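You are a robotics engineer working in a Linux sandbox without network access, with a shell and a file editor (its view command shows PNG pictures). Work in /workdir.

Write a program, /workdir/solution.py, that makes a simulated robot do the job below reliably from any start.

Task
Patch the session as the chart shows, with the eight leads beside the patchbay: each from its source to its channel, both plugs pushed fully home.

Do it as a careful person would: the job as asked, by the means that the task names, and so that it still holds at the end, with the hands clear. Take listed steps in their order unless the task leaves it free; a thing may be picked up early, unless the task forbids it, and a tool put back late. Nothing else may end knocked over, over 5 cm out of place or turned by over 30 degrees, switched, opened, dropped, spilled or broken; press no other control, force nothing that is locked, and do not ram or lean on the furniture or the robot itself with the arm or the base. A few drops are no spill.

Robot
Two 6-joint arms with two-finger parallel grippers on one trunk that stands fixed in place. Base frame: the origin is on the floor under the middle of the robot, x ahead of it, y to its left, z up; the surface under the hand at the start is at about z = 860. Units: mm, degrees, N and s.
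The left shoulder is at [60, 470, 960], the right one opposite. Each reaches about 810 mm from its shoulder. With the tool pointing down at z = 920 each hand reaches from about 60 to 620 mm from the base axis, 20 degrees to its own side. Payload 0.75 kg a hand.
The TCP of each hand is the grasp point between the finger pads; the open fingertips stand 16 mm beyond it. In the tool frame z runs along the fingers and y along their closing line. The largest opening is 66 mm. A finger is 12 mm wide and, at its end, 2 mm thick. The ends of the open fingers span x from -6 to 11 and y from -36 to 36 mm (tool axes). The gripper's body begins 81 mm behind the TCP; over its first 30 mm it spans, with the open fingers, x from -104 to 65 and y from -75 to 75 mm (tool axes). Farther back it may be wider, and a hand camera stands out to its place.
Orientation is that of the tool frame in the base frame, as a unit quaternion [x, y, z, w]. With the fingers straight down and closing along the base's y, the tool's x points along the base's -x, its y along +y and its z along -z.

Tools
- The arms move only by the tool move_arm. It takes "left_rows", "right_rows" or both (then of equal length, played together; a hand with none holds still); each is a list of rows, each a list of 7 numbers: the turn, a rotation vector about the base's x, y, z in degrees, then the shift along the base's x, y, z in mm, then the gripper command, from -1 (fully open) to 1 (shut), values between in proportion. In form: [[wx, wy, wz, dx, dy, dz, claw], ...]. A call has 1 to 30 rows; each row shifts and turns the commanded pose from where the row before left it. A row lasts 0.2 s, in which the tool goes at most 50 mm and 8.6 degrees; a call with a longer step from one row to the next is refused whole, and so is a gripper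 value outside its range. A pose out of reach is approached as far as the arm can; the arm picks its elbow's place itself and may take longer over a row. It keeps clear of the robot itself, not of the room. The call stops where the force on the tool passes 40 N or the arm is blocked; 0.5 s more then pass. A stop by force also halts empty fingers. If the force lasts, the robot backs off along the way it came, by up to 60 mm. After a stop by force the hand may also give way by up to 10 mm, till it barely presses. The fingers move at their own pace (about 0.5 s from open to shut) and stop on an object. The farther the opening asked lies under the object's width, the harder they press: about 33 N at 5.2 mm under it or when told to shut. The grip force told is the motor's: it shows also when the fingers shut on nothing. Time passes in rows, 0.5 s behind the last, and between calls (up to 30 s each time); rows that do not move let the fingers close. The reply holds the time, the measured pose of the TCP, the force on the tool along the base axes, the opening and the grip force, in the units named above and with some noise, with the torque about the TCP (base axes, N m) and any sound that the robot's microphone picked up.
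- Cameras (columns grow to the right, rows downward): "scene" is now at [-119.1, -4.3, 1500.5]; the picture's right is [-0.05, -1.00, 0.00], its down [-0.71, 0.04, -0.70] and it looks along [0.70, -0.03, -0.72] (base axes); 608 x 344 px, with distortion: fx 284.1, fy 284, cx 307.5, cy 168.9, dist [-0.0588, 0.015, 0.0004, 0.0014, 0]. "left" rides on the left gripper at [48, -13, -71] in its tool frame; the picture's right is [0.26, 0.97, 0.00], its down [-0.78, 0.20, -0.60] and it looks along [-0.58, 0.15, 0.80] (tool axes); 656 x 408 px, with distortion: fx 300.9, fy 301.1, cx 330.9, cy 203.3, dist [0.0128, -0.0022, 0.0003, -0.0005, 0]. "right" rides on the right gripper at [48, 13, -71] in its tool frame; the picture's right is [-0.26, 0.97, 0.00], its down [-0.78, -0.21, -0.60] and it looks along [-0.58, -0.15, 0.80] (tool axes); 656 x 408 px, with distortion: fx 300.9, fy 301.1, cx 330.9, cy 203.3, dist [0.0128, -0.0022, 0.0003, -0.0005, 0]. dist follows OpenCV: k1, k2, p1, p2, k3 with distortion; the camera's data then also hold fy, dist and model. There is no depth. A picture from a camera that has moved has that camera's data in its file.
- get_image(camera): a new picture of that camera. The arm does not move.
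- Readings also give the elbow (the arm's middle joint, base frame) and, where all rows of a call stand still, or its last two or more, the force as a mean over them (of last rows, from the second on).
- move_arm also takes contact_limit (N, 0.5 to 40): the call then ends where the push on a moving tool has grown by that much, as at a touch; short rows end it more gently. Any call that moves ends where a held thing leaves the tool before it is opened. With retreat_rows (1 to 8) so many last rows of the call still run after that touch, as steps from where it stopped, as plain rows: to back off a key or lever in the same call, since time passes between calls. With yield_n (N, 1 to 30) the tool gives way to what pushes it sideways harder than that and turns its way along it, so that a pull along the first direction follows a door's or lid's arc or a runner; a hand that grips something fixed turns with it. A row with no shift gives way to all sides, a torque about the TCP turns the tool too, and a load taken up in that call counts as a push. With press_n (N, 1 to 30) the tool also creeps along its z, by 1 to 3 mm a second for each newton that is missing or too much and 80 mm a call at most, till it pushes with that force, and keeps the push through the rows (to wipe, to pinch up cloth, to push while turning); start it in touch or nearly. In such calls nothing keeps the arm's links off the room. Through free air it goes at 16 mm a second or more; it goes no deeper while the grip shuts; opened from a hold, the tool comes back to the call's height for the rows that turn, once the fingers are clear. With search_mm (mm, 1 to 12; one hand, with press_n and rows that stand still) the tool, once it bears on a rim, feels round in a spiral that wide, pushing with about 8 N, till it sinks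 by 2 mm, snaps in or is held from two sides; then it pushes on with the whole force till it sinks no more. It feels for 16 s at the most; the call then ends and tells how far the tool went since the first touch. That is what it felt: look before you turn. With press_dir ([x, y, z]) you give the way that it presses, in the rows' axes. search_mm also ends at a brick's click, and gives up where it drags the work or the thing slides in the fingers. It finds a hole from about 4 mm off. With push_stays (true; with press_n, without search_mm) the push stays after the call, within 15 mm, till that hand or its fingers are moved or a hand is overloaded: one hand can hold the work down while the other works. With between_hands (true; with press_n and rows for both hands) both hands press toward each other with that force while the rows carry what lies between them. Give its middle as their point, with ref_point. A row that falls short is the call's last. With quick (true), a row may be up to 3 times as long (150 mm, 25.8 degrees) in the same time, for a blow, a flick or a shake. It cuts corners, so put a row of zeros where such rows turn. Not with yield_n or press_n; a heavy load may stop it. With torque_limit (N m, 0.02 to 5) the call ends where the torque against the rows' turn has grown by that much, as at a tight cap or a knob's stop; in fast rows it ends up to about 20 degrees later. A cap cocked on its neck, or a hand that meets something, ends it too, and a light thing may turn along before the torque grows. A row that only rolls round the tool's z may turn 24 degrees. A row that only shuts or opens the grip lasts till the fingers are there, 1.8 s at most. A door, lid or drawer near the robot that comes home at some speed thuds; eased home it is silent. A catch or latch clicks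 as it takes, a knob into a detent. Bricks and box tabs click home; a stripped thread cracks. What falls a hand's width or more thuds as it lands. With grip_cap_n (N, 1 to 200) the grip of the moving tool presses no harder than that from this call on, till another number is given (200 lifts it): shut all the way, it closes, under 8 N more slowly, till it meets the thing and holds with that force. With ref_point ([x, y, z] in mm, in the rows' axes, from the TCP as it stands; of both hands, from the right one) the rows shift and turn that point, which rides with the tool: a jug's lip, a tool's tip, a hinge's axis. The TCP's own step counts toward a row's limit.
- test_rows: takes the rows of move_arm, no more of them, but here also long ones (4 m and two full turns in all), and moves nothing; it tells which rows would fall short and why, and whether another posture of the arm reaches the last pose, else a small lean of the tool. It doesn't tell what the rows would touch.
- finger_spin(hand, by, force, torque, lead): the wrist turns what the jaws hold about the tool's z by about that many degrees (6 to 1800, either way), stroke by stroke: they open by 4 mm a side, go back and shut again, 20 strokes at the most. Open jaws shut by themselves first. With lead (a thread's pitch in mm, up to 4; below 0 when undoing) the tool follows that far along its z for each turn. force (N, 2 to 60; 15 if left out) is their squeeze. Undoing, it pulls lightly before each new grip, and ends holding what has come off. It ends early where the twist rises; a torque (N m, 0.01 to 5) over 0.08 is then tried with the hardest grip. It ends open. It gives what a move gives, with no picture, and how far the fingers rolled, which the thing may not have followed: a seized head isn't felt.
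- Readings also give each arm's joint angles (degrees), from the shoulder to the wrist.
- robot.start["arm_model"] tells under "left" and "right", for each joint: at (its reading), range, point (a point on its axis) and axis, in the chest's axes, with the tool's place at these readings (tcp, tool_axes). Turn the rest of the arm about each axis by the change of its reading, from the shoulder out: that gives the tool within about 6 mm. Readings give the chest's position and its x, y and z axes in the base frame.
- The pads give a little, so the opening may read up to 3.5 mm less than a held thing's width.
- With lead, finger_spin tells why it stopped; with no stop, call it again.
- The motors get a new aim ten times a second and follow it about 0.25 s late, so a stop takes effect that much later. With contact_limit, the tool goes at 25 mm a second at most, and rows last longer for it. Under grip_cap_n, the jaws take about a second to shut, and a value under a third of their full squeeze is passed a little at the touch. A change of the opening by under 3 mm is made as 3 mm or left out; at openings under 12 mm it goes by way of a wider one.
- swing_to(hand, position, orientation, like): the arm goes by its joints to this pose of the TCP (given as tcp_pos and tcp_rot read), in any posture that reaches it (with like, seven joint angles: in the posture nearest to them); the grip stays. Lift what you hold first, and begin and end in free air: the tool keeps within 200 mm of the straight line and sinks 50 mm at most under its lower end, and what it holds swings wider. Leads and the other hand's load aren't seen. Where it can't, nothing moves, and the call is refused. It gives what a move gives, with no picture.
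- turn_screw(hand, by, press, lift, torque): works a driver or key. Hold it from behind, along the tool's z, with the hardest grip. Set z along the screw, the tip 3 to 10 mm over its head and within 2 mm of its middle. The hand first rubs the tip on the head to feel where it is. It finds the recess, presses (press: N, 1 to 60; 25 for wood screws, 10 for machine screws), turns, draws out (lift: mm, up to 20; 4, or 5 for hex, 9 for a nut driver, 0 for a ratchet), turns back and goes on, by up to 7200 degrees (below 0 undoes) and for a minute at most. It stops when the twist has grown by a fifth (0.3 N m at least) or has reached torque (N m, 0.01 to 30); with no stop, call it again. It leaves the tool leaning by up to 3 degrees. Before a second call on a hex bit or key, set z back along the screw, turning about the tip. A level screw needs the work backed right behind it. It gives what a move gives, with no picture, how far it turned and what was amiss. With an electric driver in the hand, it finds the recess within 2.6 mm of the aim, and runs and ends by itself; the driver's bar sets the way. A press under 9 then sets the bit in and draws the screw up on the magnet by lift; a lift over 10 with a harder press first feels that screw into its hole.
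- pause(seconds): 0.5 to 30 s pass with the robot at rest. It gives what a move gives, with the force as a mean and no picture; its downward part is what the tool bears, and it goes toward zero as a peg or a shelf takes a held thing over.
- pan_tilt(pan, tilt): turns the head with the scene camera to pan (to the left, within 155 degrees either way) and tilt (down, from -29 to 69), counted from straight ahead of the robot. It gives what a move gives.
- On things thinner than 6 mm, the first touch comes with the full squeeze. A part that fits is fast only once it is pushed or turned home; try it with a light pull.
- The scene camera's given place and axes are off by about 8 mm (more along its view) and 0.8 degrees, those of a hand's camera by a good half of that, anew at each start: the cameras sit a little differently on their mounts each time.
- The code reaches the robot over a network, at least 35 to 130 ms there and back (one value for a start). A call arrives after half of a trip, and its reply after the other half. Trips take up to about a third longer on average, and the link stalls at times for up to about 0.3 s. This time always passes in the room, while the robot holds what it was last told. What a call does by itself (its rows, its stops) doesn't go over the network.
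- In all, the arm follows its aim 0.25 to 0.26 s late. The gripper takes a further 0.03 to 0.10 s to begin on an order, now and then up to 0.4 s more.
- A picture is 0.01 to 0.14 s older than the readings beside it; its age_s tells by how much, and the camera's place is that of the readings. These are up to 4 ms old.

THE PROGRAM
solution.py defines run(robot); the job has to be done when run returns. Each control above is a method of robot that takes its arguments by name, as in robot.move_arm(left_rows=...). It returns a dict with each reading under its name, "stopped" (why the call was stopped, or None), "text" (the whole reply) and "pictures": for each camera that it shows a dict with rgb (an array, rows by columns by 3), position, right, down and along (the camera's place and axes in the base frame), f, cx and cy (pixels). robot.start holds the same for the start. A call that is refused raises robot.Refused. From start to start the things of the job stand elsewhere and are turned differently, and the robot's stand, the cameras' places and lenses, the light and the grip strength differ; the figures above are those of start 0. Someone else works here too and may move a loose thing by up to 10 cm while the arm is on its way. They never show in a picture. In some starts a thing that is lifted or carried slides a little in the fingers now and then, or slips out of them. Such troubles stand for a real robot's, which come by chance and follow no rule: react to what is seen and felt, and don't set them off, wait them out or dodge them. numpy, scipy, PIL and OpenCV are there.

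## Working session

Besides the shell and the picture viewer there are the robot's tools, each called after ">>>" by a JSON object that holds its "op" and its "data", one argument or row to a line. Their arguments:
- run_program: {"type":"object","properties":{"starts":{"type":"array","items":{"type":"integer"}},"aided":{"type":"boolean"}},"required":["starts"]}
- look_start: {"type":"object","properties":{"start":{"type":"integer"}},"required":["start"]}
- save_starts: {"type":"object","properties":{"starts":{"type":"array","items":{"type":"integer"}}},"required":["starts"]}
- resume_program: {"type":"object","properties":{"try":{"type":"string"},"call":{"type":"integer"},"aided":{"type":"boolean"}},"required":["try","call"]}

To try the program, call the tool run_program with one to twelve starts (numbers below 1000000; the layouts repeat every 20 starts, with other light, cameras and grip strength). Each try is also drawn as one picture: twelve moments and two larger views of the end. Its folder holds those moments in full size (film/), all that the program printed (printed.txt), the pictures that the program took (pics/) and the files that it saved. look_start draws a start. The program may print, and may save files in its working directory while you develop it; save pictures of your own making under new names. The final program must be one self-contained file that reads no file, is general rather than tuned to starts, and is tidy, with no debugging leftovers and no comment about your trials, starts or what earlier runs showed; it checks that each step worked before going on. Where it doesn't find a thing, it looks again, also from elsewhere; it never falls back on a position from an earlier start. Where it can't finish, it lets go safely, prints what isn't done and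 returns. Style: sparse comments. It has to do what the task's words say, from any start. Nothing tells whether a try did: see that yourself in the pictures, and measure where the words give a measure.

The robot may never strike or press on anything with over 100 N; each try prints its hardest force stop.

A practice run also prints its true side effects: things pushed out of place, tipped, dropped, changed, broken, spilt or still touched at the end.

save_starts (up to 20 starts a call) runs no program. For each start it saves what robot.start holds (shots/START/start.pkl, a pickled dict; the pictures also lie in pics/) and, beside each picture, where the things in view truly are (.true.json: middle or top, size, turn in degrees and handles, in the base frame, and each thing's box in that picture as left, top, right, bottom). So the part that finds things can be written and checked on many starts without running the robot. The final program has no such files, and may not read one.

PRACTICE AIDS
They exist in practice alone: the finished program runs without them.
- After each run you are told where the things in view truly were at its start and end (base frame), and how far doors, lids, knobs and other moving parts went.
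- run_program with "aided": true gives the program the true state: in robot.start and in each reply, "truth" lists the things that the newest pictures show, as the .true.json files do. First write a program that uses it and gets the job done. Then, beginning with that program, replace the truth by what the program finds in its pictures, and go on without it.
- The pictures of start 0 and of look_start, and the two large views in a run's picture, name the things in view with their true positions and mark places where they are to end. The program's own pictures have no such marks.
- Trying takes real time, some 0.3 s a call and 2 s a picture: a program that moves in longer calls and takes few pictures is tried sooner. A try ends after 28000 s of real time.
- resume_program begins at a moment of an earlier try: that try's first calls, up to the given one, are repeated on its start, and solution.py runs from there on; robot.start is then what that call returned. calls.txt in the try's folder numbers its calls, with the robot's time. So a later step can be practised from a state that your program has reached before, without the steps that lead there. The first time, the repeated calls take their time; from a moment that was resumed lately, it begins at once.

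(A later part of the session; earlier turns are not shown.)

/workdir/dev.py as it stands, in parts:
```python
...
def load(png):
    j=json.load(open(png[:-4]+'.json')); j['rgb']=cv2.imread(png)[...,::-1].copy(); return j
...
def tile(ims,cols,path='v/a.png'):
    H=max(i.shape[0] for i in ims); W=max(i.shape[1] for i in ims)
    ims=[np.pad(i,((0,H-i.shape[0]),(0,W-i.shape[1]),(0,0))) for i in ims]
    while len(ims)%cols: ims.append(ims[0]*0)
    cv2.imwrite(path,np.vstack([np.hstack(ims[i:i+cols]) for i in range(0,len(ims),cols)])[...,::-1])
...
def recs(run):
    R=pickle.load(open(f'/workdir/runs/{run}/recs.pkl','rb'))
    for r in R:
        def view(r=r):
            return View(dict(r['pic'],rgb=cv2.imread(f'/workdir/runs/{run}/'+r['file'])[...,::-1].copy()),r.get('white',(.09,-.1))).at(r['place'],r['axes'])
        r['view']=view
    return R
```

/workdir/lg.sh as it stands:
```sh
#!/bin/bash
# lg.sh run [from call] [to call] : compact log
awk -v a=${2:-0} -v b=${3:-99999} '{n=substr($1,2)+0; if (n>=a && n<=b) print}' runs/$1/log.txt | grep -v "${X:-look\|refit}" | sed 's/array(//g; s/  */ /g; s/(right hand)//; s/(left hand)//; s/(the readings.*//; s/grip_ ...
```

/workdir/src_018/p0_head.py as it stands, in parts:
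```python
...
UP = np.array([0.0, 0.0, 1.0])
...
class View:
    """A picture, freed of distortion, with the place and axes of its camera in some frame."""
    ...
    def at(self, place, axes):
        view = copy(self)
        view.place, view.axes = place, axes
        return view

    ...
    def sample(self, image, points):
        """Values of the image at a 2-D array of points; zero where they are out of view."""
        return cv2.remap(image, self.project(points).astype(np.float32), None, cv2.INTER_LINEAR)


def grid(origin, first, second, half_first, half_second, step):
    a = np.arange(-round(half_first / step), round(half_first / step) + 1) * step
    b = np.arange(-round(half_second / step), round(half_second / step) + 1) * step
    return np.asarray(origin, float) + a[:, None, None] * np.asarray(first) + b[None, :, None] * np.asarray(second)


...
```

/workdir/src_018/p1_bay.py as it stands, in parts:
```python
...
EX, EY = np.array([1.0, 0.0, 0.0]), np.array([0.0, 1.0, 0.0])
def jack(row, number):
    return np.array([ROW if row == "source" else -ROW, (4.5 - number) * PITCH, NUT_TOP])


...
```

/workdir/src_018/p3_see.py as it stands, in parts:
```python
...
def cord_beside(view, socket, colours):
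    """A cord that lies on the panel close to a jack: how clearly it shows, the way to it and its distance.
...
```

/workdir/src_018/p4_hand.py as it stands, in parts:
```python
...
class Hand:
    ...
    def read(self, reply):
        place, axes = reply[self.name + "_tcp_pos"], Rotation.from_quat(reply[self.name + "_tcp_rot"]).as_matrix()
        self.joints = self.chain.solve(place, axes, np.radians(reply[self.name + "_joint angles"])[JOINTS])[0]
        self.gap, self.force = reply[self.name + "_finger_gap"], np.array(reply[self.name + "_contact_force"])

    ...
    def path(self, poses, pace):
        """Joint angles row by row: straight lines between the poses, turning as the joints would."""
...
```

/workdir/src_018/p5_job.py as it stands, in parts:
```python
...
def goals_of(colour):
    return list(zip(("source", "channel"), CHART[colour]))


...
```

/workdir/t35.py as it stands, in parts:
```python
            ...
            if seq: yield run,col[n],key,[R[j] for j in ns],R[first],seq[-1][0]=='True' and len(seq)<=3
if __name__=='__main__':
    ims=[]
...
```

```bash
cd /workdir && cat > t43.py <<'EOF'
exec(open('t35.py').read().split("if __name__")[0])
import os
out=[]
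for run in sorted(d[5:] for d in glob.glob('runs/01[4678]_*')):
    if not os.path.exists(f'runs/{run}/recs.pkl'): continue
    R={int(r['file'][3:7]):r for r in recs(run) if r['kind']=='look'}; H={int(r['file'][3:7]):r for r in recs(run) if r['kind']=='held'}
    L=open(f'runs/{run}/log.txt').read().split('\n')
    for i,l in enumerate(L):
        if 'now wound' in l:
            n=int(l[1:].split()[0]); ns=[n]; key=None
            for m in L[i+1:]:
                if 'now wound' in m or '== point' in m or 'TROUBLE' in m: break
                if "] T (" in m:
                    k=re.findall(r"\('(\w+)', (\d)\)",m)[0]; key=(k[0],int(k[1])); j=int(m[1:].split()[0])
                    if j in R: ns.append(j)
            if not key or n not in H or key not in goals_of(H[n]['colour']): continue
            res=None
            for m in L[i+1:]:
                if 'standing' in m: last=m
                if 'pushed' in m and str(key) in last:
                    if 'True' in m: res=True; break
                    res=False
                if 'TROUBLE' in m and res is False: break
            out.append(dict(run=run,n=n,key=key,colour=H[n]['colour'],held=H[n]['plug'],ok=res,looks=[{k:v for k,v in R[j].items() if k not in('view','truth')} for j in ns]))
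pickle.dump(out,open('ins.pkl','wb')); print(len(out),sum(o['ok'] is False for o in out))
EOF
python3 t43.py
cat > t44.py <<'EOF'
exec(open('dev.py').read())
INS=pickle.load(open('ins.pkl','rb'))
def vw(o,k):
    r=o['looks'][k]; return View(dict(r['pic'],rgb=cv2.imread(f"runs/{o['run']}/"+r['file'])[...,::-1].copy()),r['white']).at(r['place'],r['axes'])
def rect(v,key,half=24,step=.4):
    im=v.sample(v.rgb,grid(jack(*key)+UP*2,-EX,-EY,half,half,step)); im=(255*(im/255.)**.7).astype(np.uint8)
    c=round(half/step); cv2.circle(im,(c,c),round(9/step),(0,255,255),1); return im
if __name__=='__main__':
    ims=[]
    for i,o in enumerate(INS):
        v=vw(o,0); cols=set(o['looks'][0]['seated'].values())
        if not cols: continue
        im=rect(v,o['key']); c=cord_beside(v,jack(*o['key']),cols)
        cv2.putText(im,f"{i} {c[0]:.1f} {c[2]:.0f}",(2,12),0,.42,{True:(0,255,0),False:(255,60,60),None:(255,255,0)}[o['ok']],1); ims.append(im)
    tile(ims,13); print(len(ims))
EOF
python3 t44.py
```

```text
107 28
103
```

View /workdir/v/a.png

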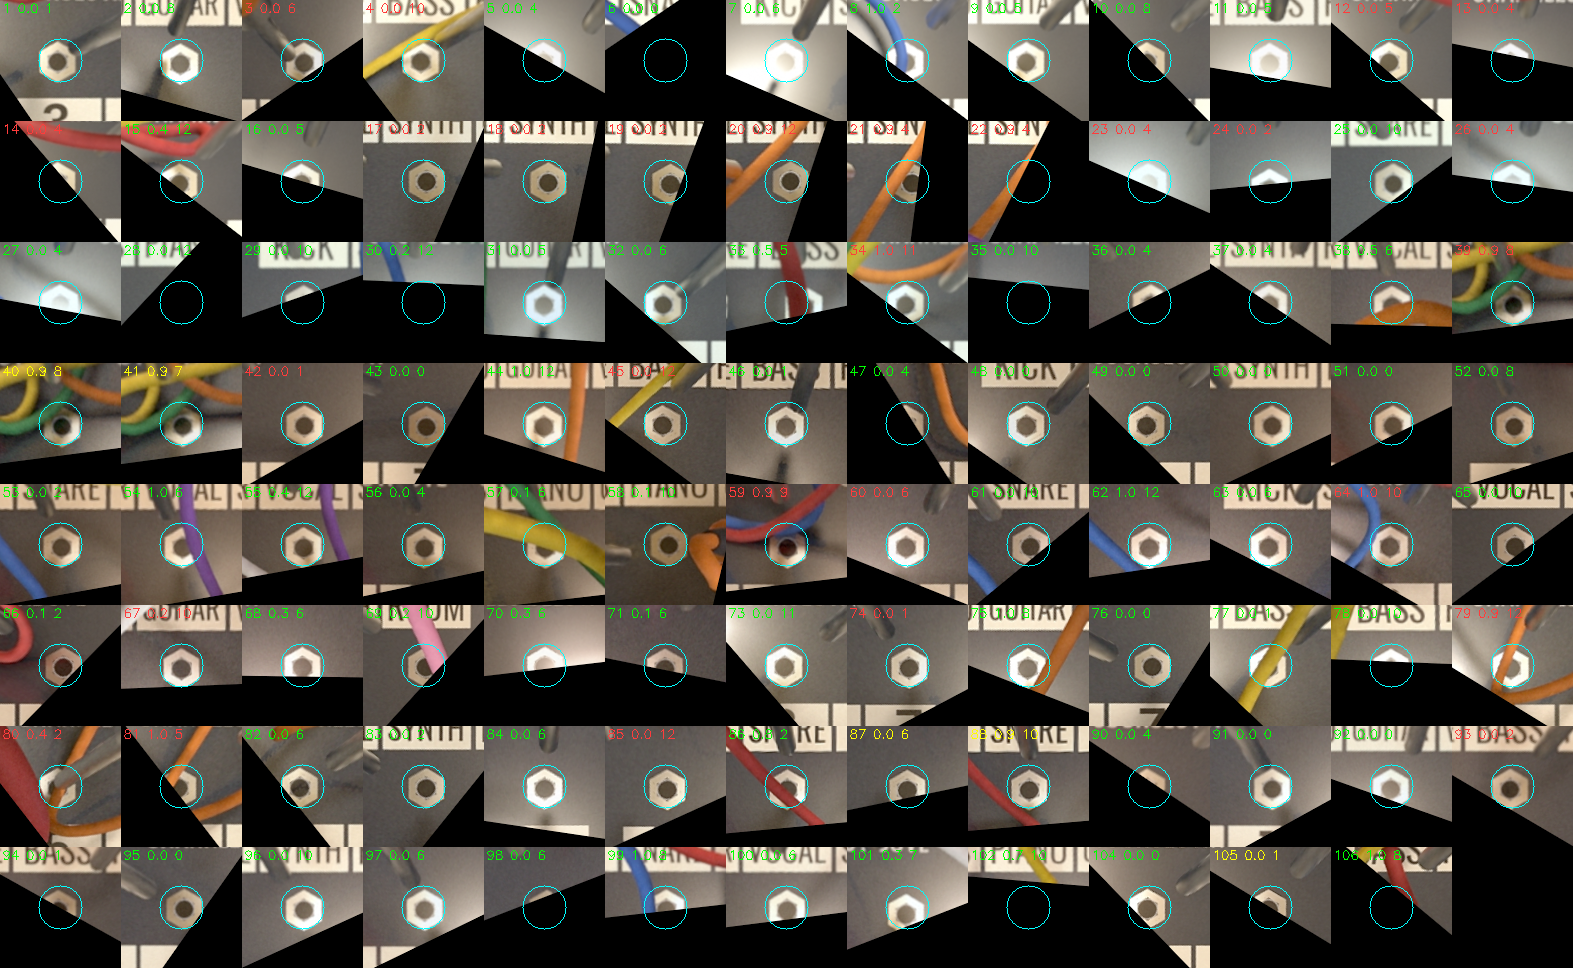

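```bash
cd /workdir && X="look\|refit\|cords\|tight" W=130 ./lg.sh 018_start49 300 335 | grep -v " T (" | head -50; python3 - <<'EOF'
exec(open('/workdir/dev.py').read())
ims=[]
for run,ns in (('018_start49',(305,307,309,311)),('018_start43',(164,170,172,306,310,314)),('018_start46',(263,270))):
    for n in ns:
        f=glob.glob(f'/workdir/runs/{run}/im/{n:04d}_[lr].png')
        if f:
            im=cv2.imread(f[0])[:240,170:490,::-1].copy(); im=(255*(im/255.)**.7).astype(np.uint8); cv2.putText(im,f'{run[-2:]}/{n}',(2,14),0,.5,(0,255,0),2); ims.append(im)
tile(ims,5)
EOF
```

```text
[300 324] mv l 1 [440.4 -41.7 972.3] F [-0.1 0. 7.5] gap 11.8 32.5 
[302 326] mv l 1 [440.5 -42.3 972.2] F [-4.7 5.6 9.1] gap 11.8 33.2 
[304 327] mv l 1 [440.5 -42.7 965. ] F [0.3 0.9 7.8] gap 11.8 33.4 
[306 328] mv l 2 [441.1 -44.2 956.5] F [ 3.9 -5.1 14.2] gap 11.8 33.4 
[307 330] mv l 6 [441.2 -44.2 949.6] F [ 3.5 -5.8 20.3] gap 11.8 33.0 
[308 330] standing yellow (S, 3) [ 1. -0.5 3.9] [-2. 0.9] q 0.37 ([451.0, -36.0, 921.0], 1)
[308 330] pushed [ 1.6 -1.7 2.8] 16 20 False 4.99
[309 332] mv l 5 [441.3 -44.4 949.2] F [ 0.6 -2.4 27.3] gap 11.8 33.1 
[310 332] standing yellow (S, 3) [ 1.1 -0.4 3.7] [-2. 1.9] q 0.38 ([451.0, -36.0, 921.0], 1)
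[310 332] pushed [ 1.7 -1.8 2.6] 22 27 False 4.76
[311 333] mv l 2 [441.2 -43.9 949.6] F [-0.2 1. 3.1] gap 11.8 33.2 
[312 334] mv l 3 [441.5 -44.1 956.1] F [ -6.5 7.9 -13.5] gap 11.8 32.5 
[313 335] mv l 3 [441.9 -44.2 962.1] F [-5.2 5.3 -8.2] gap 11.8 32.4 
[314 336] mv l 1 [444.2 -44.4 978.5] F [-1.3 0.7 -5.9] gap 11.8 33.4 
[314 336] TROUBLE something lies under the plug
[315 337] mv l 1 {cap: 200} [444.4 -43.8 979.2] F [-1.9 1.7 -6.1] gap 11.8 33.1 
[316 338] mv l 2 [ 445.3 -44.4 1002.9] F [ 1.2 -1.5 -6.3] gap 11.8 33.1 
[317 338] bay [427.9 -79.9 910. ] -4.0 0.76 0.77
[317 338] == point yellow {s1: re0, c3: re0, c7: or0, s5: or0}
[317 338] route [((S, 3), (S, 3)), ((C, 4), (C, 5))]
[318 339] mv l 1 [ 440.2 -41.8 1002.7] F [ 12.4 -15.2 2. ] gap 11.8 32.7 
[319 339] held [ 2.5 0.7 11.3] angle 39.62 side -0.1 q 0.56 tip [27.2 59.1 27.5] [([26, 52, 65], 1), ([-11, 218, -37], 74)]
[319 339] now wound 0.0
[320 340] mv l 3 [ 465.9 -41.1 1053.7] F [-12.4 15.2 -6.5] gap 11.8 33.6 
[321 342] mv l 3 [463.4 -42.8 981.9] F [ 5.2 -6.1 2.4] gap 11.8 33.1 
[322 342] star [22. 0. 0.] [ 23.4 13.5 0. 21. -23.4 13.5 -23.4 -13.5 -0. -21. 23.4 -13.5]
[323 348] mv l 30 [457. -58.8 980.8] F [-12.5 14.2 -2.5] gap 11.8 33.1 
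[324 349] mv l 2 [458.4 -58.8 986.3] F [-2.3 4.1 -4.4] gap 11.8 32.9 
[325 350] mv l 3 [438.9 -43.3 983.2] F [ 11.1 -16. 0.2] gap 11.8 32.8 
[327 352] mv l 1 [440.4 -41. 978. ] F [ 3.2 -4.6 1.5] gap 11.8 33.0 
[329 353] mv l 1 [438.6 -42.2 979.8] F [-8.2 11.7 -4.8] gap 11.8 32.9 
[331 354] mv l 2 [441.4 -43.3 972.7] F [-2.6 1.2 4.3] gap 11.8 33.1 
[333 355] mv l 1 [441.3 -43.6 980. ] F [-1.5 2. -5.3] gap 11.8 32.9 
[335 356] mv l 2 [439.8 -43.4 968.5] F [ 3.4 -4.5 3.1] gap 11.8 33.1 
```

View /workdir/v/a.png

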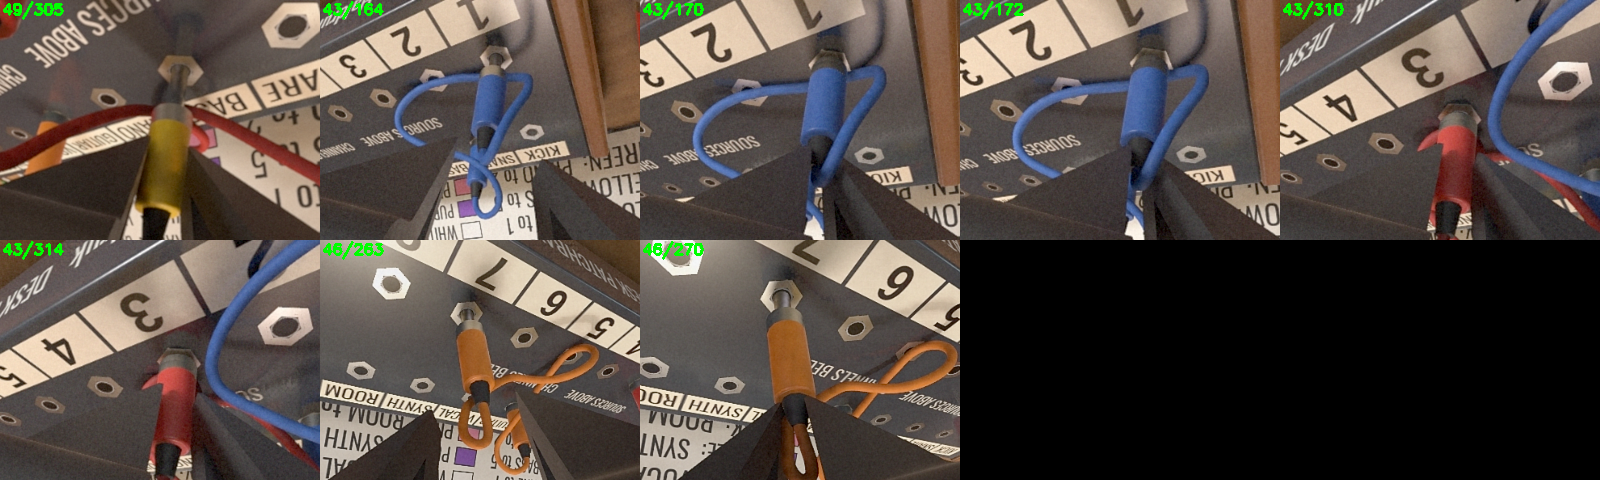

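```bash
cd /workdir && cat > t45.py <<'EOF'
import re,glob
for f in sorted(glob.glob('runs/018_*/log.txt')):
    L=open(f).read().split('\n'); seq=[]; kind='hand'
    def flush():
        global seq,kind
        if len(seq)>1: print(f[-10:-8],kind); [print('    ',s) for s in seq]
        seq=[]; kind='hand'
    for l in L:
        l=re.sub(' +',' ',l)
        if ' mv ' in l: F=re.search(r'F (\[.*?\])',l).group(1); h=l.split()[3]
        if 'closed at' in l: flush(); kind=l
        if 'standing' in l: st=re.search(r"(\w+) \('(\w)\w+', (\d)\) (\[.*?\]) (\[.*?\]) q (\S+)( \(\[.*?(\d+\.\d)\], (\d+)\))?",l).groups()
        if 'pushed' in l: seq.append(f"{l.split()[0]} {h} {st[1]}{st[2]} off {l.split('pushed ')[1]} | lean {st[4]} q{st[5]} F {F} T {st[7]} {st[8]}")
        if '== point' in l: flush()
EOF
python3 t45.py
```

```text
43 [168 200] closed at [-0.3 -0.3 4.4] gap 5.9
     [170 l c1 off [-1.6 0.6 6.3] 16 11 False 3.19 | lean [0.4 0.8] q0.35 F [ 2.4 -3.7 11.3] T 919.0 1
     [172 l c1 off [-0.7 -0.4 4.9] 23 25 False 3.15 | lean [ 3.7 -0.2] q0.4 F [ 1.2 -2.6 24.9] T 919.0 1
43 hand
     [310 l c3 off [ 0.6 -0.7 2.2] 16 14 False 3.67 | lean [-1.4 1.2] q0.3 F [ 6.6 -7.3 14.5] T 920.0 1
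     [312 l c3 off [ 0.5 -0.5 0.5] 23 18 False 2.24 | lean [-2. 1.8] q0.31 F [ 1.9 -5.2 18.1] T 919.0 1
     [314 l c3 off [ 0.5 -0.5 0.1] 30 26 False 2.47 | lean [-0.6 1.1] q0.3 F [ 1.3 -3.5 26.2] T 919.0 1
43 hand
     [948 l s5 off [1.1 0.3 3.8] 16 13 False 4.74 | lean [-3.9 0.7] q0.34 F [ 5.6 -6.4 12.9] T 921.0 1
     [950 l s5 off [1. 0.7 1.5] 23 27 False 3.48 | lean [-0.1 -0.5] q0.36 F [ 5.9 -7.6 26.9] T 919.0 1
43 [1016 1170] closed at [-0.2 -0.6 2.4] gap 5.9
     [1018 l s5 off [ 1.3 -0.1 3.4] 16 20 False 3.82 | lean [-0.9 -0.3] q0.38 F [ 3.9 -5.7 20.3] T 919.0 1
     [1020 l s5 off [1.1 0.5 1.7] 23 22 False 2.39 | lean [-0.8 -0.3] q0.43 F [-3.8 4.6 21.7] T 918.0 1
     [1022 l s5 off [ 1.1 0.5 -0.1] 29 34 True 0 | lean [-0.8 -0.2] q0.39 F [ 4.7 -5.8 33.9] T 916.0 1
43 hand
     [1114 r c6 off [-0.3 -0.4 9.4] 16 20 False 10.68 | lean [-0.3 -0.5] q0.43 F [ -4.7 -12.4 20. ] T None None
     [1116 r c6 off [ 0. -0.3 -0.9] 23 23 True 0 | lean [2.3 0.6] q0.31 F [ -4.1 -12.7 22.6] T None NoneTraceback (most recent call last):
  File "/workdir/t45.py", line 12, in <module>
    if 'standing' in l: st=re.search(r"(\w+) \('(\w)\w+', (\d)\) (\[.*?\]) (\[.*?\]) q (\S+)( \(\[.*?(\d+\.\d)\], (\d+)\))?",l).groups()
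                           ^^^^^^^^^^^^^^^^^^^^^^^^^^^^^^^^^^^^^^^^^^^^^^^^^^^^^^^^^^^^^^^^^^^^^^^^^^^^^^^^^^^^^^^^^^^^^^^^^^^^^^^^^^^
AttributeError: 'NoneType' object has no attribute 'groups'
```

```bash
cd /workdir && sed -i "s/if 'standing' in l: st/if ' standing ' in l and ' q ' in l: st/" t45.py && python3 t45.py | tail -n +16
```

```text
     [1114 r c6 off [-0.3 -0.4 9.4] 16 20 False 10.68 | lean [-0.3 -0.5] q0.43 F [ -4.7 -12.4 20. ] T None None
     [1116 r c6 off [ 0. -0.3 -0.9] 23 23 True 0 | lean [2.3 0.6] q0.31 F [ -4.1 -12.7 22.6] T None None
46 hand
     [52 l s1 off [ 0.2 -0.2 0.6] 16 12 False 1.44 | lean [-1. 1.8] q0.35 F [ 10.1 -11.7 12.1] T 918.0 1
     [54 l s1 off [ 0.4 0.1 -1.5] 23 23 True 0 | lean [-0.6 0.7] q0.32 F [ 8.1 -13.4 23.4] T 916.0 1
46 [105 129] closed at [ 0.1 -2.1 3.5] gap 6.3
     [107 l c3 off [ 0.7 -2.1 10. ] 16 17 False 6.41 | lean [ 0.3 -0.7] q0.48 F [ 6.1 -14.3 16.7] T 922.0 1
     [109 l c3 off [ 0.9 -2.4 3.2] 23 23 True 0 | lean [-0.4 -0.2] q0.46 F [ 2.5 -5.8 22.9] T 916.0 1
46 [268 303] closed at [ 1.4 -2.7 0.6] gap 8.1
     [270 r c7 off [ 1.9 -0.3 12.1] 16 26 False 12.97 | lean [-1.8 -1.1] q0.49 F [-12.1 -13.1 26. ] T 929.0 2
     [272 r c7 off [ 1.9 -0.5 12.2] 20 43 False 13.6 | lean [-1.3 -0. ] q0.48 F [-1.7 -3. -0.2] T 929.0 2
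     [274 r c7 off [ 2.1 -0. 12.1] 10 22 False 13.08 | lean [-2.1 -0.7] q0.48 F [-11. -13.8 21.8] T 929.0 2
     [276 r c7 off [ 1.9 -0.1 12. ] 17 30 False 13.2 | lean [-1.8 -0.3] q0.46 F [ -9.8 -12.6 29.8] T 929.0 2
     [278 r c7 off [ 2. 0. 12.1] 19 30 False 13.27 | lean [-1.4 -0.9] q0.48 F [-12.7 -15.6 29.7] T 929.0 2
     [280 r c7 off [ 2. -0.2 12.1] 19 43 False 13.19 | lean [-1.5 -0.3] q0.49 F [-4.4 -2.9 0.3] T 929.0 2
     [282 r c7 off [ 2. -0.1 12.1] 9 20 False 13.54 | lean [-1.3 0. ] q0.48 F [-10.3 -13.8 20.4] T 929.0 2
46 [320 363] closed at [3.3 0. 3.9] gap 8.1
     [322 r c7 off [ 2.9 2. 14.8] 16 21 False 13.41 | lean [-1.5 -0.4] q0.48 F [-5.8 -6.2 20.8] T 929.0 2
     [324 r c7 off [ 2.1 1.3 -0.1] 23 14 True 0 | lean [-0.4 1.1] q0.48 F [ 0.9 -0.6 14.1] T 916.0 1
46 hand
     [368 l s3 off [ 1.5 -1.1 0.8] 16 14 False 3.97 | lean [ 0.7 -1.4] q0.35 F [ 8.1 -14.1 14.2] T 919.0 1
     [370 l s3 off [ 1.5 -1.3 -2.7] 23 22 True 0 | lean [-1.3 0.6] q0.3 F [ 10.1 -17. 21.9] T 916.0 1
46 hand
     [484 l c5 off [0.4 1.3 2.7] 16 15 False 3.48 | lean [-0. 0.2] q0.45 F [ 2.6 -6.1 15.3] T 919.0 0
     [486 l c5 off [0.4 1.5 1.7] 23 27 False 2.79 | lean [-0.2 -0.2] q0.47 F [ 4.3 -12.2 27.3] T 918.0 0
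46 [498 576] closed at [-0.1 -1.5 4.2] gap 6.3
     [500 l c5 off [ 0. -2.2 7.3] 16 17 False 4.61 | lean [ 0.2 -0.6] q0.44 F [ 1.7 -6.9 16.6] T 919.0 0
     [502 l c5 off [-0.1 -1.5 1.7] 23 21 False 2.73 | lean [ 0.3 -0.2] q0.42 F [-5.8 6.7 21.1] T 918.0 0
     [504 l c5 off [-0. -2.2 1.6] 30 30 False 2.87 | lean [-1.1 0.7] q0.4 F [-4.2 6. 30.2] T 918.0 1
46 [548 627] closed at [-0.9 -0.8 4.1] gap 6.3
     [550 l c5 off [ 0.2 -1.4 7.6] 16 22 False 4.36 | lean [0.4 2.2] q0.23 F [ 2.6 -8.4 22.2] T 919.0 1
     [552 l c5 off [-0. -1.7 1.9] 23 28 False 3.22 | lean [1.3 0.8] q0.38 F [ 2.4 -4.9 28.2] T 918.0 1
46 [671 774] closed at [-0. 0.3 4.5] gap 2.1
     [673 l c5 off [-1. 0.2 10.5] 16 16 False 12.52 | lean [-0.5 -0.5] q0.13 F [ 4.2 -11.9 16. ] T 919.0 1
     [675 l c5 off [-1. 0.2 9.6] 23 34 False 3.09 | lean [ 2.5 -1.9] q0.26 F [ 4.2 -11.8 34.5] T 918.0 1
46 [718 826] closed at [1. 0.2 4.1] gap 6.3
     [720 l c5 off [ 0.7 -2.5 6. ] 16 18 False 4.98 | lean [ 1.3 -1.4] q0.21 F [ 4.9 -12.8 18.1] T 919.0 1
     [722 l c5 off [ 0. -2.2 4.6] 23 28 False 6.63 | lean [0.9 0.2] q0.19 F [ 3.9 -10.9 28.1] T 918.0 1
     [724 l c5 off [ 0.3 -1.6 -0.5] 29 43 True 0 | lean [-2. 0.6] q0.33 F [-3.3 4.9 0.5] T 916.0 0
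49 hand
     [68 l s1 off [ 1.3 -1.4 9.4] 16 15 False 12.17 | lean [-0.3 -0.7] q0.44 F [ 9.3 -11.8 15.4] T 929.0 2
     [70 l s1 off [ 1.7 -1.9 -3.3] 23 17 True 0 | lean [-2. 0.6] q0.36 F [ 11. -13.5 17.3] T 916.0 1
49 [263 283] closed at [0.3 0.7 4.2] gap 6.3
     [265 r c7 off [0.1 1. 5.4] 16 15 False 3.17 | lean [-0.1 0.1] q0.51 F [-4.3 -5. 14.8] T 919.0 1
     [267 r c7 off [0.9 1.3 0.3] 23 22 True 0 | lean [-1.8 -0.8] q0.49 F [-6.1 -8. 22.3] T 916.0 0
49 hand
     [308 l s3 off [ 1.6 -1.7 2.8] 16 20 False 4.99 | lean [-2. 0.9] q0.37 F [ 3.5 -5.8 20.3] T 921.0 1
     [310 l s3 off [ 1.7 -1.8 2.6] 22 27 False 4.76 | lean [-2. 1.9] q0.38 F [ 0.6 -2.4 27.3] T 921.0 1
49 [583 597] closed at [0.7 0.1 3.2] gap 6.7
     [585 r c8 off [ 1.1 1.1 11.4] 16 25 False 11.58 | lean [-0.1 0.1] q0.49 F [-5. -6.1 25.3] T None None
     [587 r c8 off [ 0.3 0.6 -0.1] 22 17 True 0 | lean [-0.8 -0.4] q0.48 F [-4. -4.2 16.9] T None None
49 [595 611] closed at [1.8 0.6 4.1] gap 6.3
     [597 r s7 off [ 0.5 1.2 12.8] 16 21 False 11.27 | lean [ 0. -0.2] q0.31 F [-8.6 -7.6 21.3] T None None
     [599 r s7 off [0.1 0.5 1.8] 23 21 True 0 | lean [-1.2 -0.5] q0.34 F [-8. -5.7 21.4] T None None
49 hand
     [784 r s6 off [0.6 0. 9.3] 16 21 False 10.3 | lean [-1.8 -0.1] q0.35 F [-8.9 -9.6 21.4] T None None
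     [786 r s6 off [ 0.3 -0.1 -0.8] 23 24 True 0 | lean [-1.7 -0.5] q0.35 F [-3.2 -4.8 24.5] T None None
49 hand
     [958 r s4 off [-0.3 -0. 4.9] 16 16 False 6.04 | lean [0.1 0.6] q0.33 F [-4.7 -7.4 16.3] T 922.0 1
     [960 r s4 off [-0.1 -0.5 -0.8] 23 22 True 0 | lean [-1.2 0.2] q0.37 F [ -5.1 -11.1 21.8] T 916.0 0
55 hand
     [52 l s1 off [ 0.3 -0. 0.9] 16 11 False 2.47 | lean [0.1 0.4] q0.38 F [ 8. -9.8 11.4] T 918.0 1
     [54 l s1 off [ 0.4 0.1 -1.3] 23 22 True 0 | lean [ 0.9 -0.5] q0.36 F [ 7.8 -11.8 21.5] T 916.0 1
55 hand
     [344 l s3 off [-0.4 0.1 4. ] 16 15 False 5.2 | lean [0.1 1. ] q0.34 F [ 7.1 -10.7 15.1] T 921.0 1
     [346 l s3 off [-0.3 0.2 -0.9] 23 23 True 0 | lean [ 2. -0.2] q0.33 F [ 6.9 -13.8 23.2] T 916.0 1
```

```bash
cd /workdir && wc -l src/*.py && cat src/p0_head.py src/p1_bay.py
```

```text
   92 src/p0_head.py
  124 src/p1_bay.py
   58 src/p2_kin.py
  245 src/p3_see.py
  286 src/p4_hand.py
  123 src/p5_job.py
  703 src/p6_job.py
 1631 total
"""Patches eight leads into a desk patchbay as its chart shows."""
from collections import namedtuple
from contextlib import suppress
from copy import copy
from functools import lru_cache
from itertools import product

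import cv2
import numpy as np
from scipy.optimize import least_squares
from scipy.spatial.transform import Rotation

UP = np.array([0.0, 0.0, 1.0])


def unit(v):
    return np.asarray(v, float) / np.linalg.norm(v, axis=-1, keepdims=True)


def turn(vector):
    return Rotation.from_rotvec(vector).as_matrix()


def turn_of(matrix):
    return Rotation.from_matrix(matrix).as_rotvec()


def about_z(degrees):
    return turn(UP * np.radians(degrees))


def heading(v):
    return float(np.degrees(np.arctan2(v[1], v[0])))


def wrap(degrees):
    return (degrees + 180.0) % 360.0 - 180.0


class View:
    """A picture, freed of distortion, with the place and axes of its camera in some frame."""

    def __init__(self, picture, white=(0.0, 0.0)):
        self.picture = picture  #DEV
        self.lens = np.array([[picture["f"], 0, picture["cx"]], [0, picture.get("fy", picture["f"]), picture["cy"]], [0, 0, 1]])
        self.size = picture["rgb"].shape[1::-1]
        maps = cv2.initUndistortRectifyMap(self.lens, np.array(picture.get("dist", np.zeros(5)), float), None,
                                           self.lens, self.size, cv2.CV_32FC1)
        self.rgb = cv2.remap(picture["rgb"], *maps, cv2.INTER_CUBIC, borderMode=cv2.BORDER_REPLICATE)
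        self.logs = np.log(cv2.GaussianBlur(self.rgb.astype(np.float32), (0, 0), 0.6) + 8)
        self.chroma = self.logs[..., [0, 2]] - self.logs[..., [1]] - np.float32(white)
        self.place = np.array(picture["position"], float)
        self.axes = Rotation.from_matrix(np.array([picture["right"], picture["down"], picture["along"]], float).T).as_matrix()

    def at(self, place, axes):
        view = copy(self)
        view.place, view.axes = place, axes
        return view

    def within(self, origin, axes):
        return self.at(axes.T @ (self.place - origin), axes.T @ self.axes)

    def project(self, points):
        rays = (np.asarray(points, float) - self.place) @ (self.axes @ self.lens.T)
        return rays[..., :2] / np.maximum(rays[..., 2:], 1.0)

    def ray(self, pixel):
        return unit(self.axes @ np.linalg.solve(self.lens, [*pixel, 1.0]))

    def shows(self, pixels, margin=1):
        return np.all((pixels >= margin) & (pixels <= np.array(self.size) - 1 - margin), -1)

    def sample(self, image, points):
        """Values of the image at a 2-D array of points; zero where they are out of view."""
        return cv2.remap(image, self.project(points).astype(np.float32), None, cv2.INTER_LINEAR)


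def grid(origin, first, second, half_first, half_second, step):
    a = np.arange(-round(half_first / step), round(half_first / step) + 1) * step
    b = np.arange(-round(half_second / step), round(half_second / step) + 1) * step
    return np.asarray(origin, float) + a[:, None, None] * np.asarray(first) + b[None, :, None] * np.asarray(second)


def peak(score):
    """Row and column of the highest value, to a fraction of a cell."""
    i, j = np.unravel_index(np.argmax(score), score.shape)
    place = [float(i), float(j)]
    for axis, (line, k) in enumerate(((score[:, j], i), (score[i], j))):
        if 0 < k < len(line) - 1:
            place[axis] += 0.5 * (line[k - 1] - line[k + 1]) / min(line[k - 1] - 2 * line[k] + line[k + 1], -1e-6)
    return np.array(place), float(score[i, j])


# The patchbay, in its own frame: origin amid the jacks on the panel, x to the back, y to the left.
PITCH, ROW, BAY_HALF, BAY_HEIGHT = 38.0, 30.0, np.array([70.0, 175.0]), 50.0
LABEL_ROWS, LABEL_HALF, NUT_TOP = ((45.85, 63.15), (-64.55, -44.75)), 18.0, 0.3
EX, EY = np.array([1.0, 0.0, 0.0]), np.array([0.0, 1.0, 0.0])


def jack(row, number):
    return np.array([ROW if row == "source" else -ROW, (4.5 - number) * PITCH, NUT_TOP])


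def panel_drawing(points, soft):
    """Brightness of the panel at these points, with edges blurred over `soft` mm."""
    x, y = points[..., 0], points[..., 1]

    def inside(depth):
        return np.clip(0.5 + depth / soft, 0, 1)

    across = (y + 4 * PITCH) % PITCH - PITCH / 2
    in_row = inside(4 * PITCH - np.abs(y))
    label = sum(inside(x - low) * inside(high - x) for low, high in LABEL_ROWS) * inside(LABEL_HALF - np.abs(across))
    along = np.abs(x) - ROW
    hexagon = np.maximum(np.abs(across), 0.5 * np.abs(across) + 0.866 * np.abs(along))
    nut = inside(7.0 - hexagon) * inside(np.hypot(along, across) - 3.8)
    return ((label + 0.6 * nut) * in_row).astype(np.float32)


def panel_marks():
    """Points of the panel that can be matched, each with the half size of its patch."""
    marks = [(jack(row, n), 9.5, 9.5) for row in ("source", "channel") for n in range(1, 9)]
    for low, high in LABEL_ROWS:
        for k in range(-4, 5):
            marks += [(np.array([x, k * PITCH, 0.0]), 4.0, 5.0) for x in (low, high)]
    return marks


def contrast_of(image, drawing):
    return cv2.matchTemplate(image, drawing - drawing.mean(), cv2.TM_CCORR) / (drawing.var() * drawing.size)


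def find_bay(view, middle=(380.0, 0.0, 910.0), yaws=range(-20, 21, 2), reach=(231, 375)):
    """Origin and heading of the patchbay in a distant view, with the quality of the match. Both rows of labels have to show."""
    step, best = 3.0, (None, 0.0, -1.0)
    drawing = panel_drawing(grid([0, 0, 0], EX, EY, 69, 165, step), 6.0)
    for yaw in yaws:
        axes = about_z(yaw)
        points = grid(middle, axes[:, 0], axes[:, 1], 69 + reach[0], 165 + reach[1], step)
        image = view.sample(view.rgb.min(2).astype(np.float32), points)
        contrast = np.minimum(contrast_of(image[:-24], drawing[:-24]), contrast_of(image[24:], drawing[24:]))
        score = cv2.matchTemplate(image, drawing, cv2.TM_CCOEFF_NORMED) * np.clip(contrast / 70, 0, 1)
        place, quality = peak(score)
        if quality > best[2]:
            offset = (place - (np.array(score.shape) - 1) / 2) * step
            best = (middle + axes[:, :2] @ offset, float(yaw), quality)
    return best


def match_marks(view, grey, reach, step):
    """Correlation map of each mark that the view shows, over shifts of up to `reach` mm."""
    maps = []
    for point, half_x, half_y in panel_marks():
        sight = point - view.place
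        distance = np.linalg.norm(sight)
        corners = point + np.array([[a * half_x, b * half_y, 0] for a in (-1, 1) for b in (-1, 1)])
        if not view.shows(view.project(corners)).all() or -sight[2] < 0.25 * distance:
            continue
        soft = max(2 * step, 2.0 * distance / view.lens[0, 0])
        patch = panel_drawing(grid(point, EX, EY, half_x, half_y, step), soft)
        cells = (np.array(patch.shape) - 1) // 2 + round(reach / step)
        image = view.sample(grey, grid(point, EX, EY, cells[0] * step, cells[1] * step, step))
        maps.append((point, cv2.matchTemplate(image, patch, cv2.TM_CCOEFF_NORMED) * np.clip(contrast_of(image, patch) / 25, 0, 1)))
    return maps


def nudged(view, nudge):
    return view.at(view.place + nudge[:3], turn(nudge[3:]) @ view.axes)


def register(view, doubt, nudge, reach):
    """Fits the nudge that puts the panel's marks on a view. Returns it, its covariance, marks found and missed."""
    grey, weight = view.rgb.astype(np.float32).mean(2), np.linalg.cholesky(np.linalg.inv(doubt)).T
    maps = match_marks(nudged(view, nudge), grey, reach, 1.0)
    if len(maps) < 3:
        return None
    votes = sum(cv2.dilate(np.clip(score, 0, 1) ** 3, np.ones((3, 3))) for _, score in maps)
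    nudge = nudge - np.r_[peak(cv2.GaussianBlur(votes, (0, 0), 1.5))[0] - round(reach), 0, 0, 0, 0]
    for span, step in ((min(reach, 7.0), 0.5), (3.0, 0.5), (1.5, 0.25)):
        moved, points, pixels = nudged(view, nudge), [], []
        maps = match_marks(moved, grey, span, step)
        for point, score in maps:
            place, quality = peak(score)
            offset = place * step - span
            if quality > 0.68 and np.abs(offset).max() < span - step:
                points.append(point)
                pixels.append(moved.project(point + np.r_[offset, 0]))
        if len(points) < 3:
            return None

        def errors(x):
            miss = (nudged(view, x).project(points) - pixels) / 0.8
            size = np.linalg.norm(miss, axis=1, keepdims=True) + 1e-9
            return np.r_[(miss * np.sqrt(4 * np.log1p(size ** 2 / 4)) / size).ravel(), weight @ x]

        fit = least_squares(errors, nudge, x_scale=np.sqrt(np.diag(doubt)), max_nfev=30)
        nudge = fit.x
    found = int((np.linalg.norm(nudged(view, nudge).project(points) - pixels, axis=1) < 2.0).sum())
    if found < 3 or np.sum((weight @ nudge) ** 2) > 16 + 2 * found:
        return None
    return nudge, np.linalg.inv(fit.jac.T @ fit.jac), found, len(maps) - found


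def register_anew(view, doubt):
    """Like register, where the view may be off by more than one jack."""
    def best(fits):
        return max(filter(None, fits), key=lambda fit: fit[2] - 0.5 * fit[3], default=None)

    fit = None
    for nudge in [np.zeros(6), *np.random.default_rng(0).multivariate_normal(np.zeros(6), 1.5 * doubt, 80)]:
        fit = best([fit, register(view, doubt, nudge, 16.0)])
        if fit and fit[2] >= 25:
            break
    if fit is None or fit[2] < 18:
        return None
    return best(register(view, doubt, fit[0] + np.r_[EY * PITCH * k, 0, 0, 0], 7.0) for k in (0, -1, 1))
```

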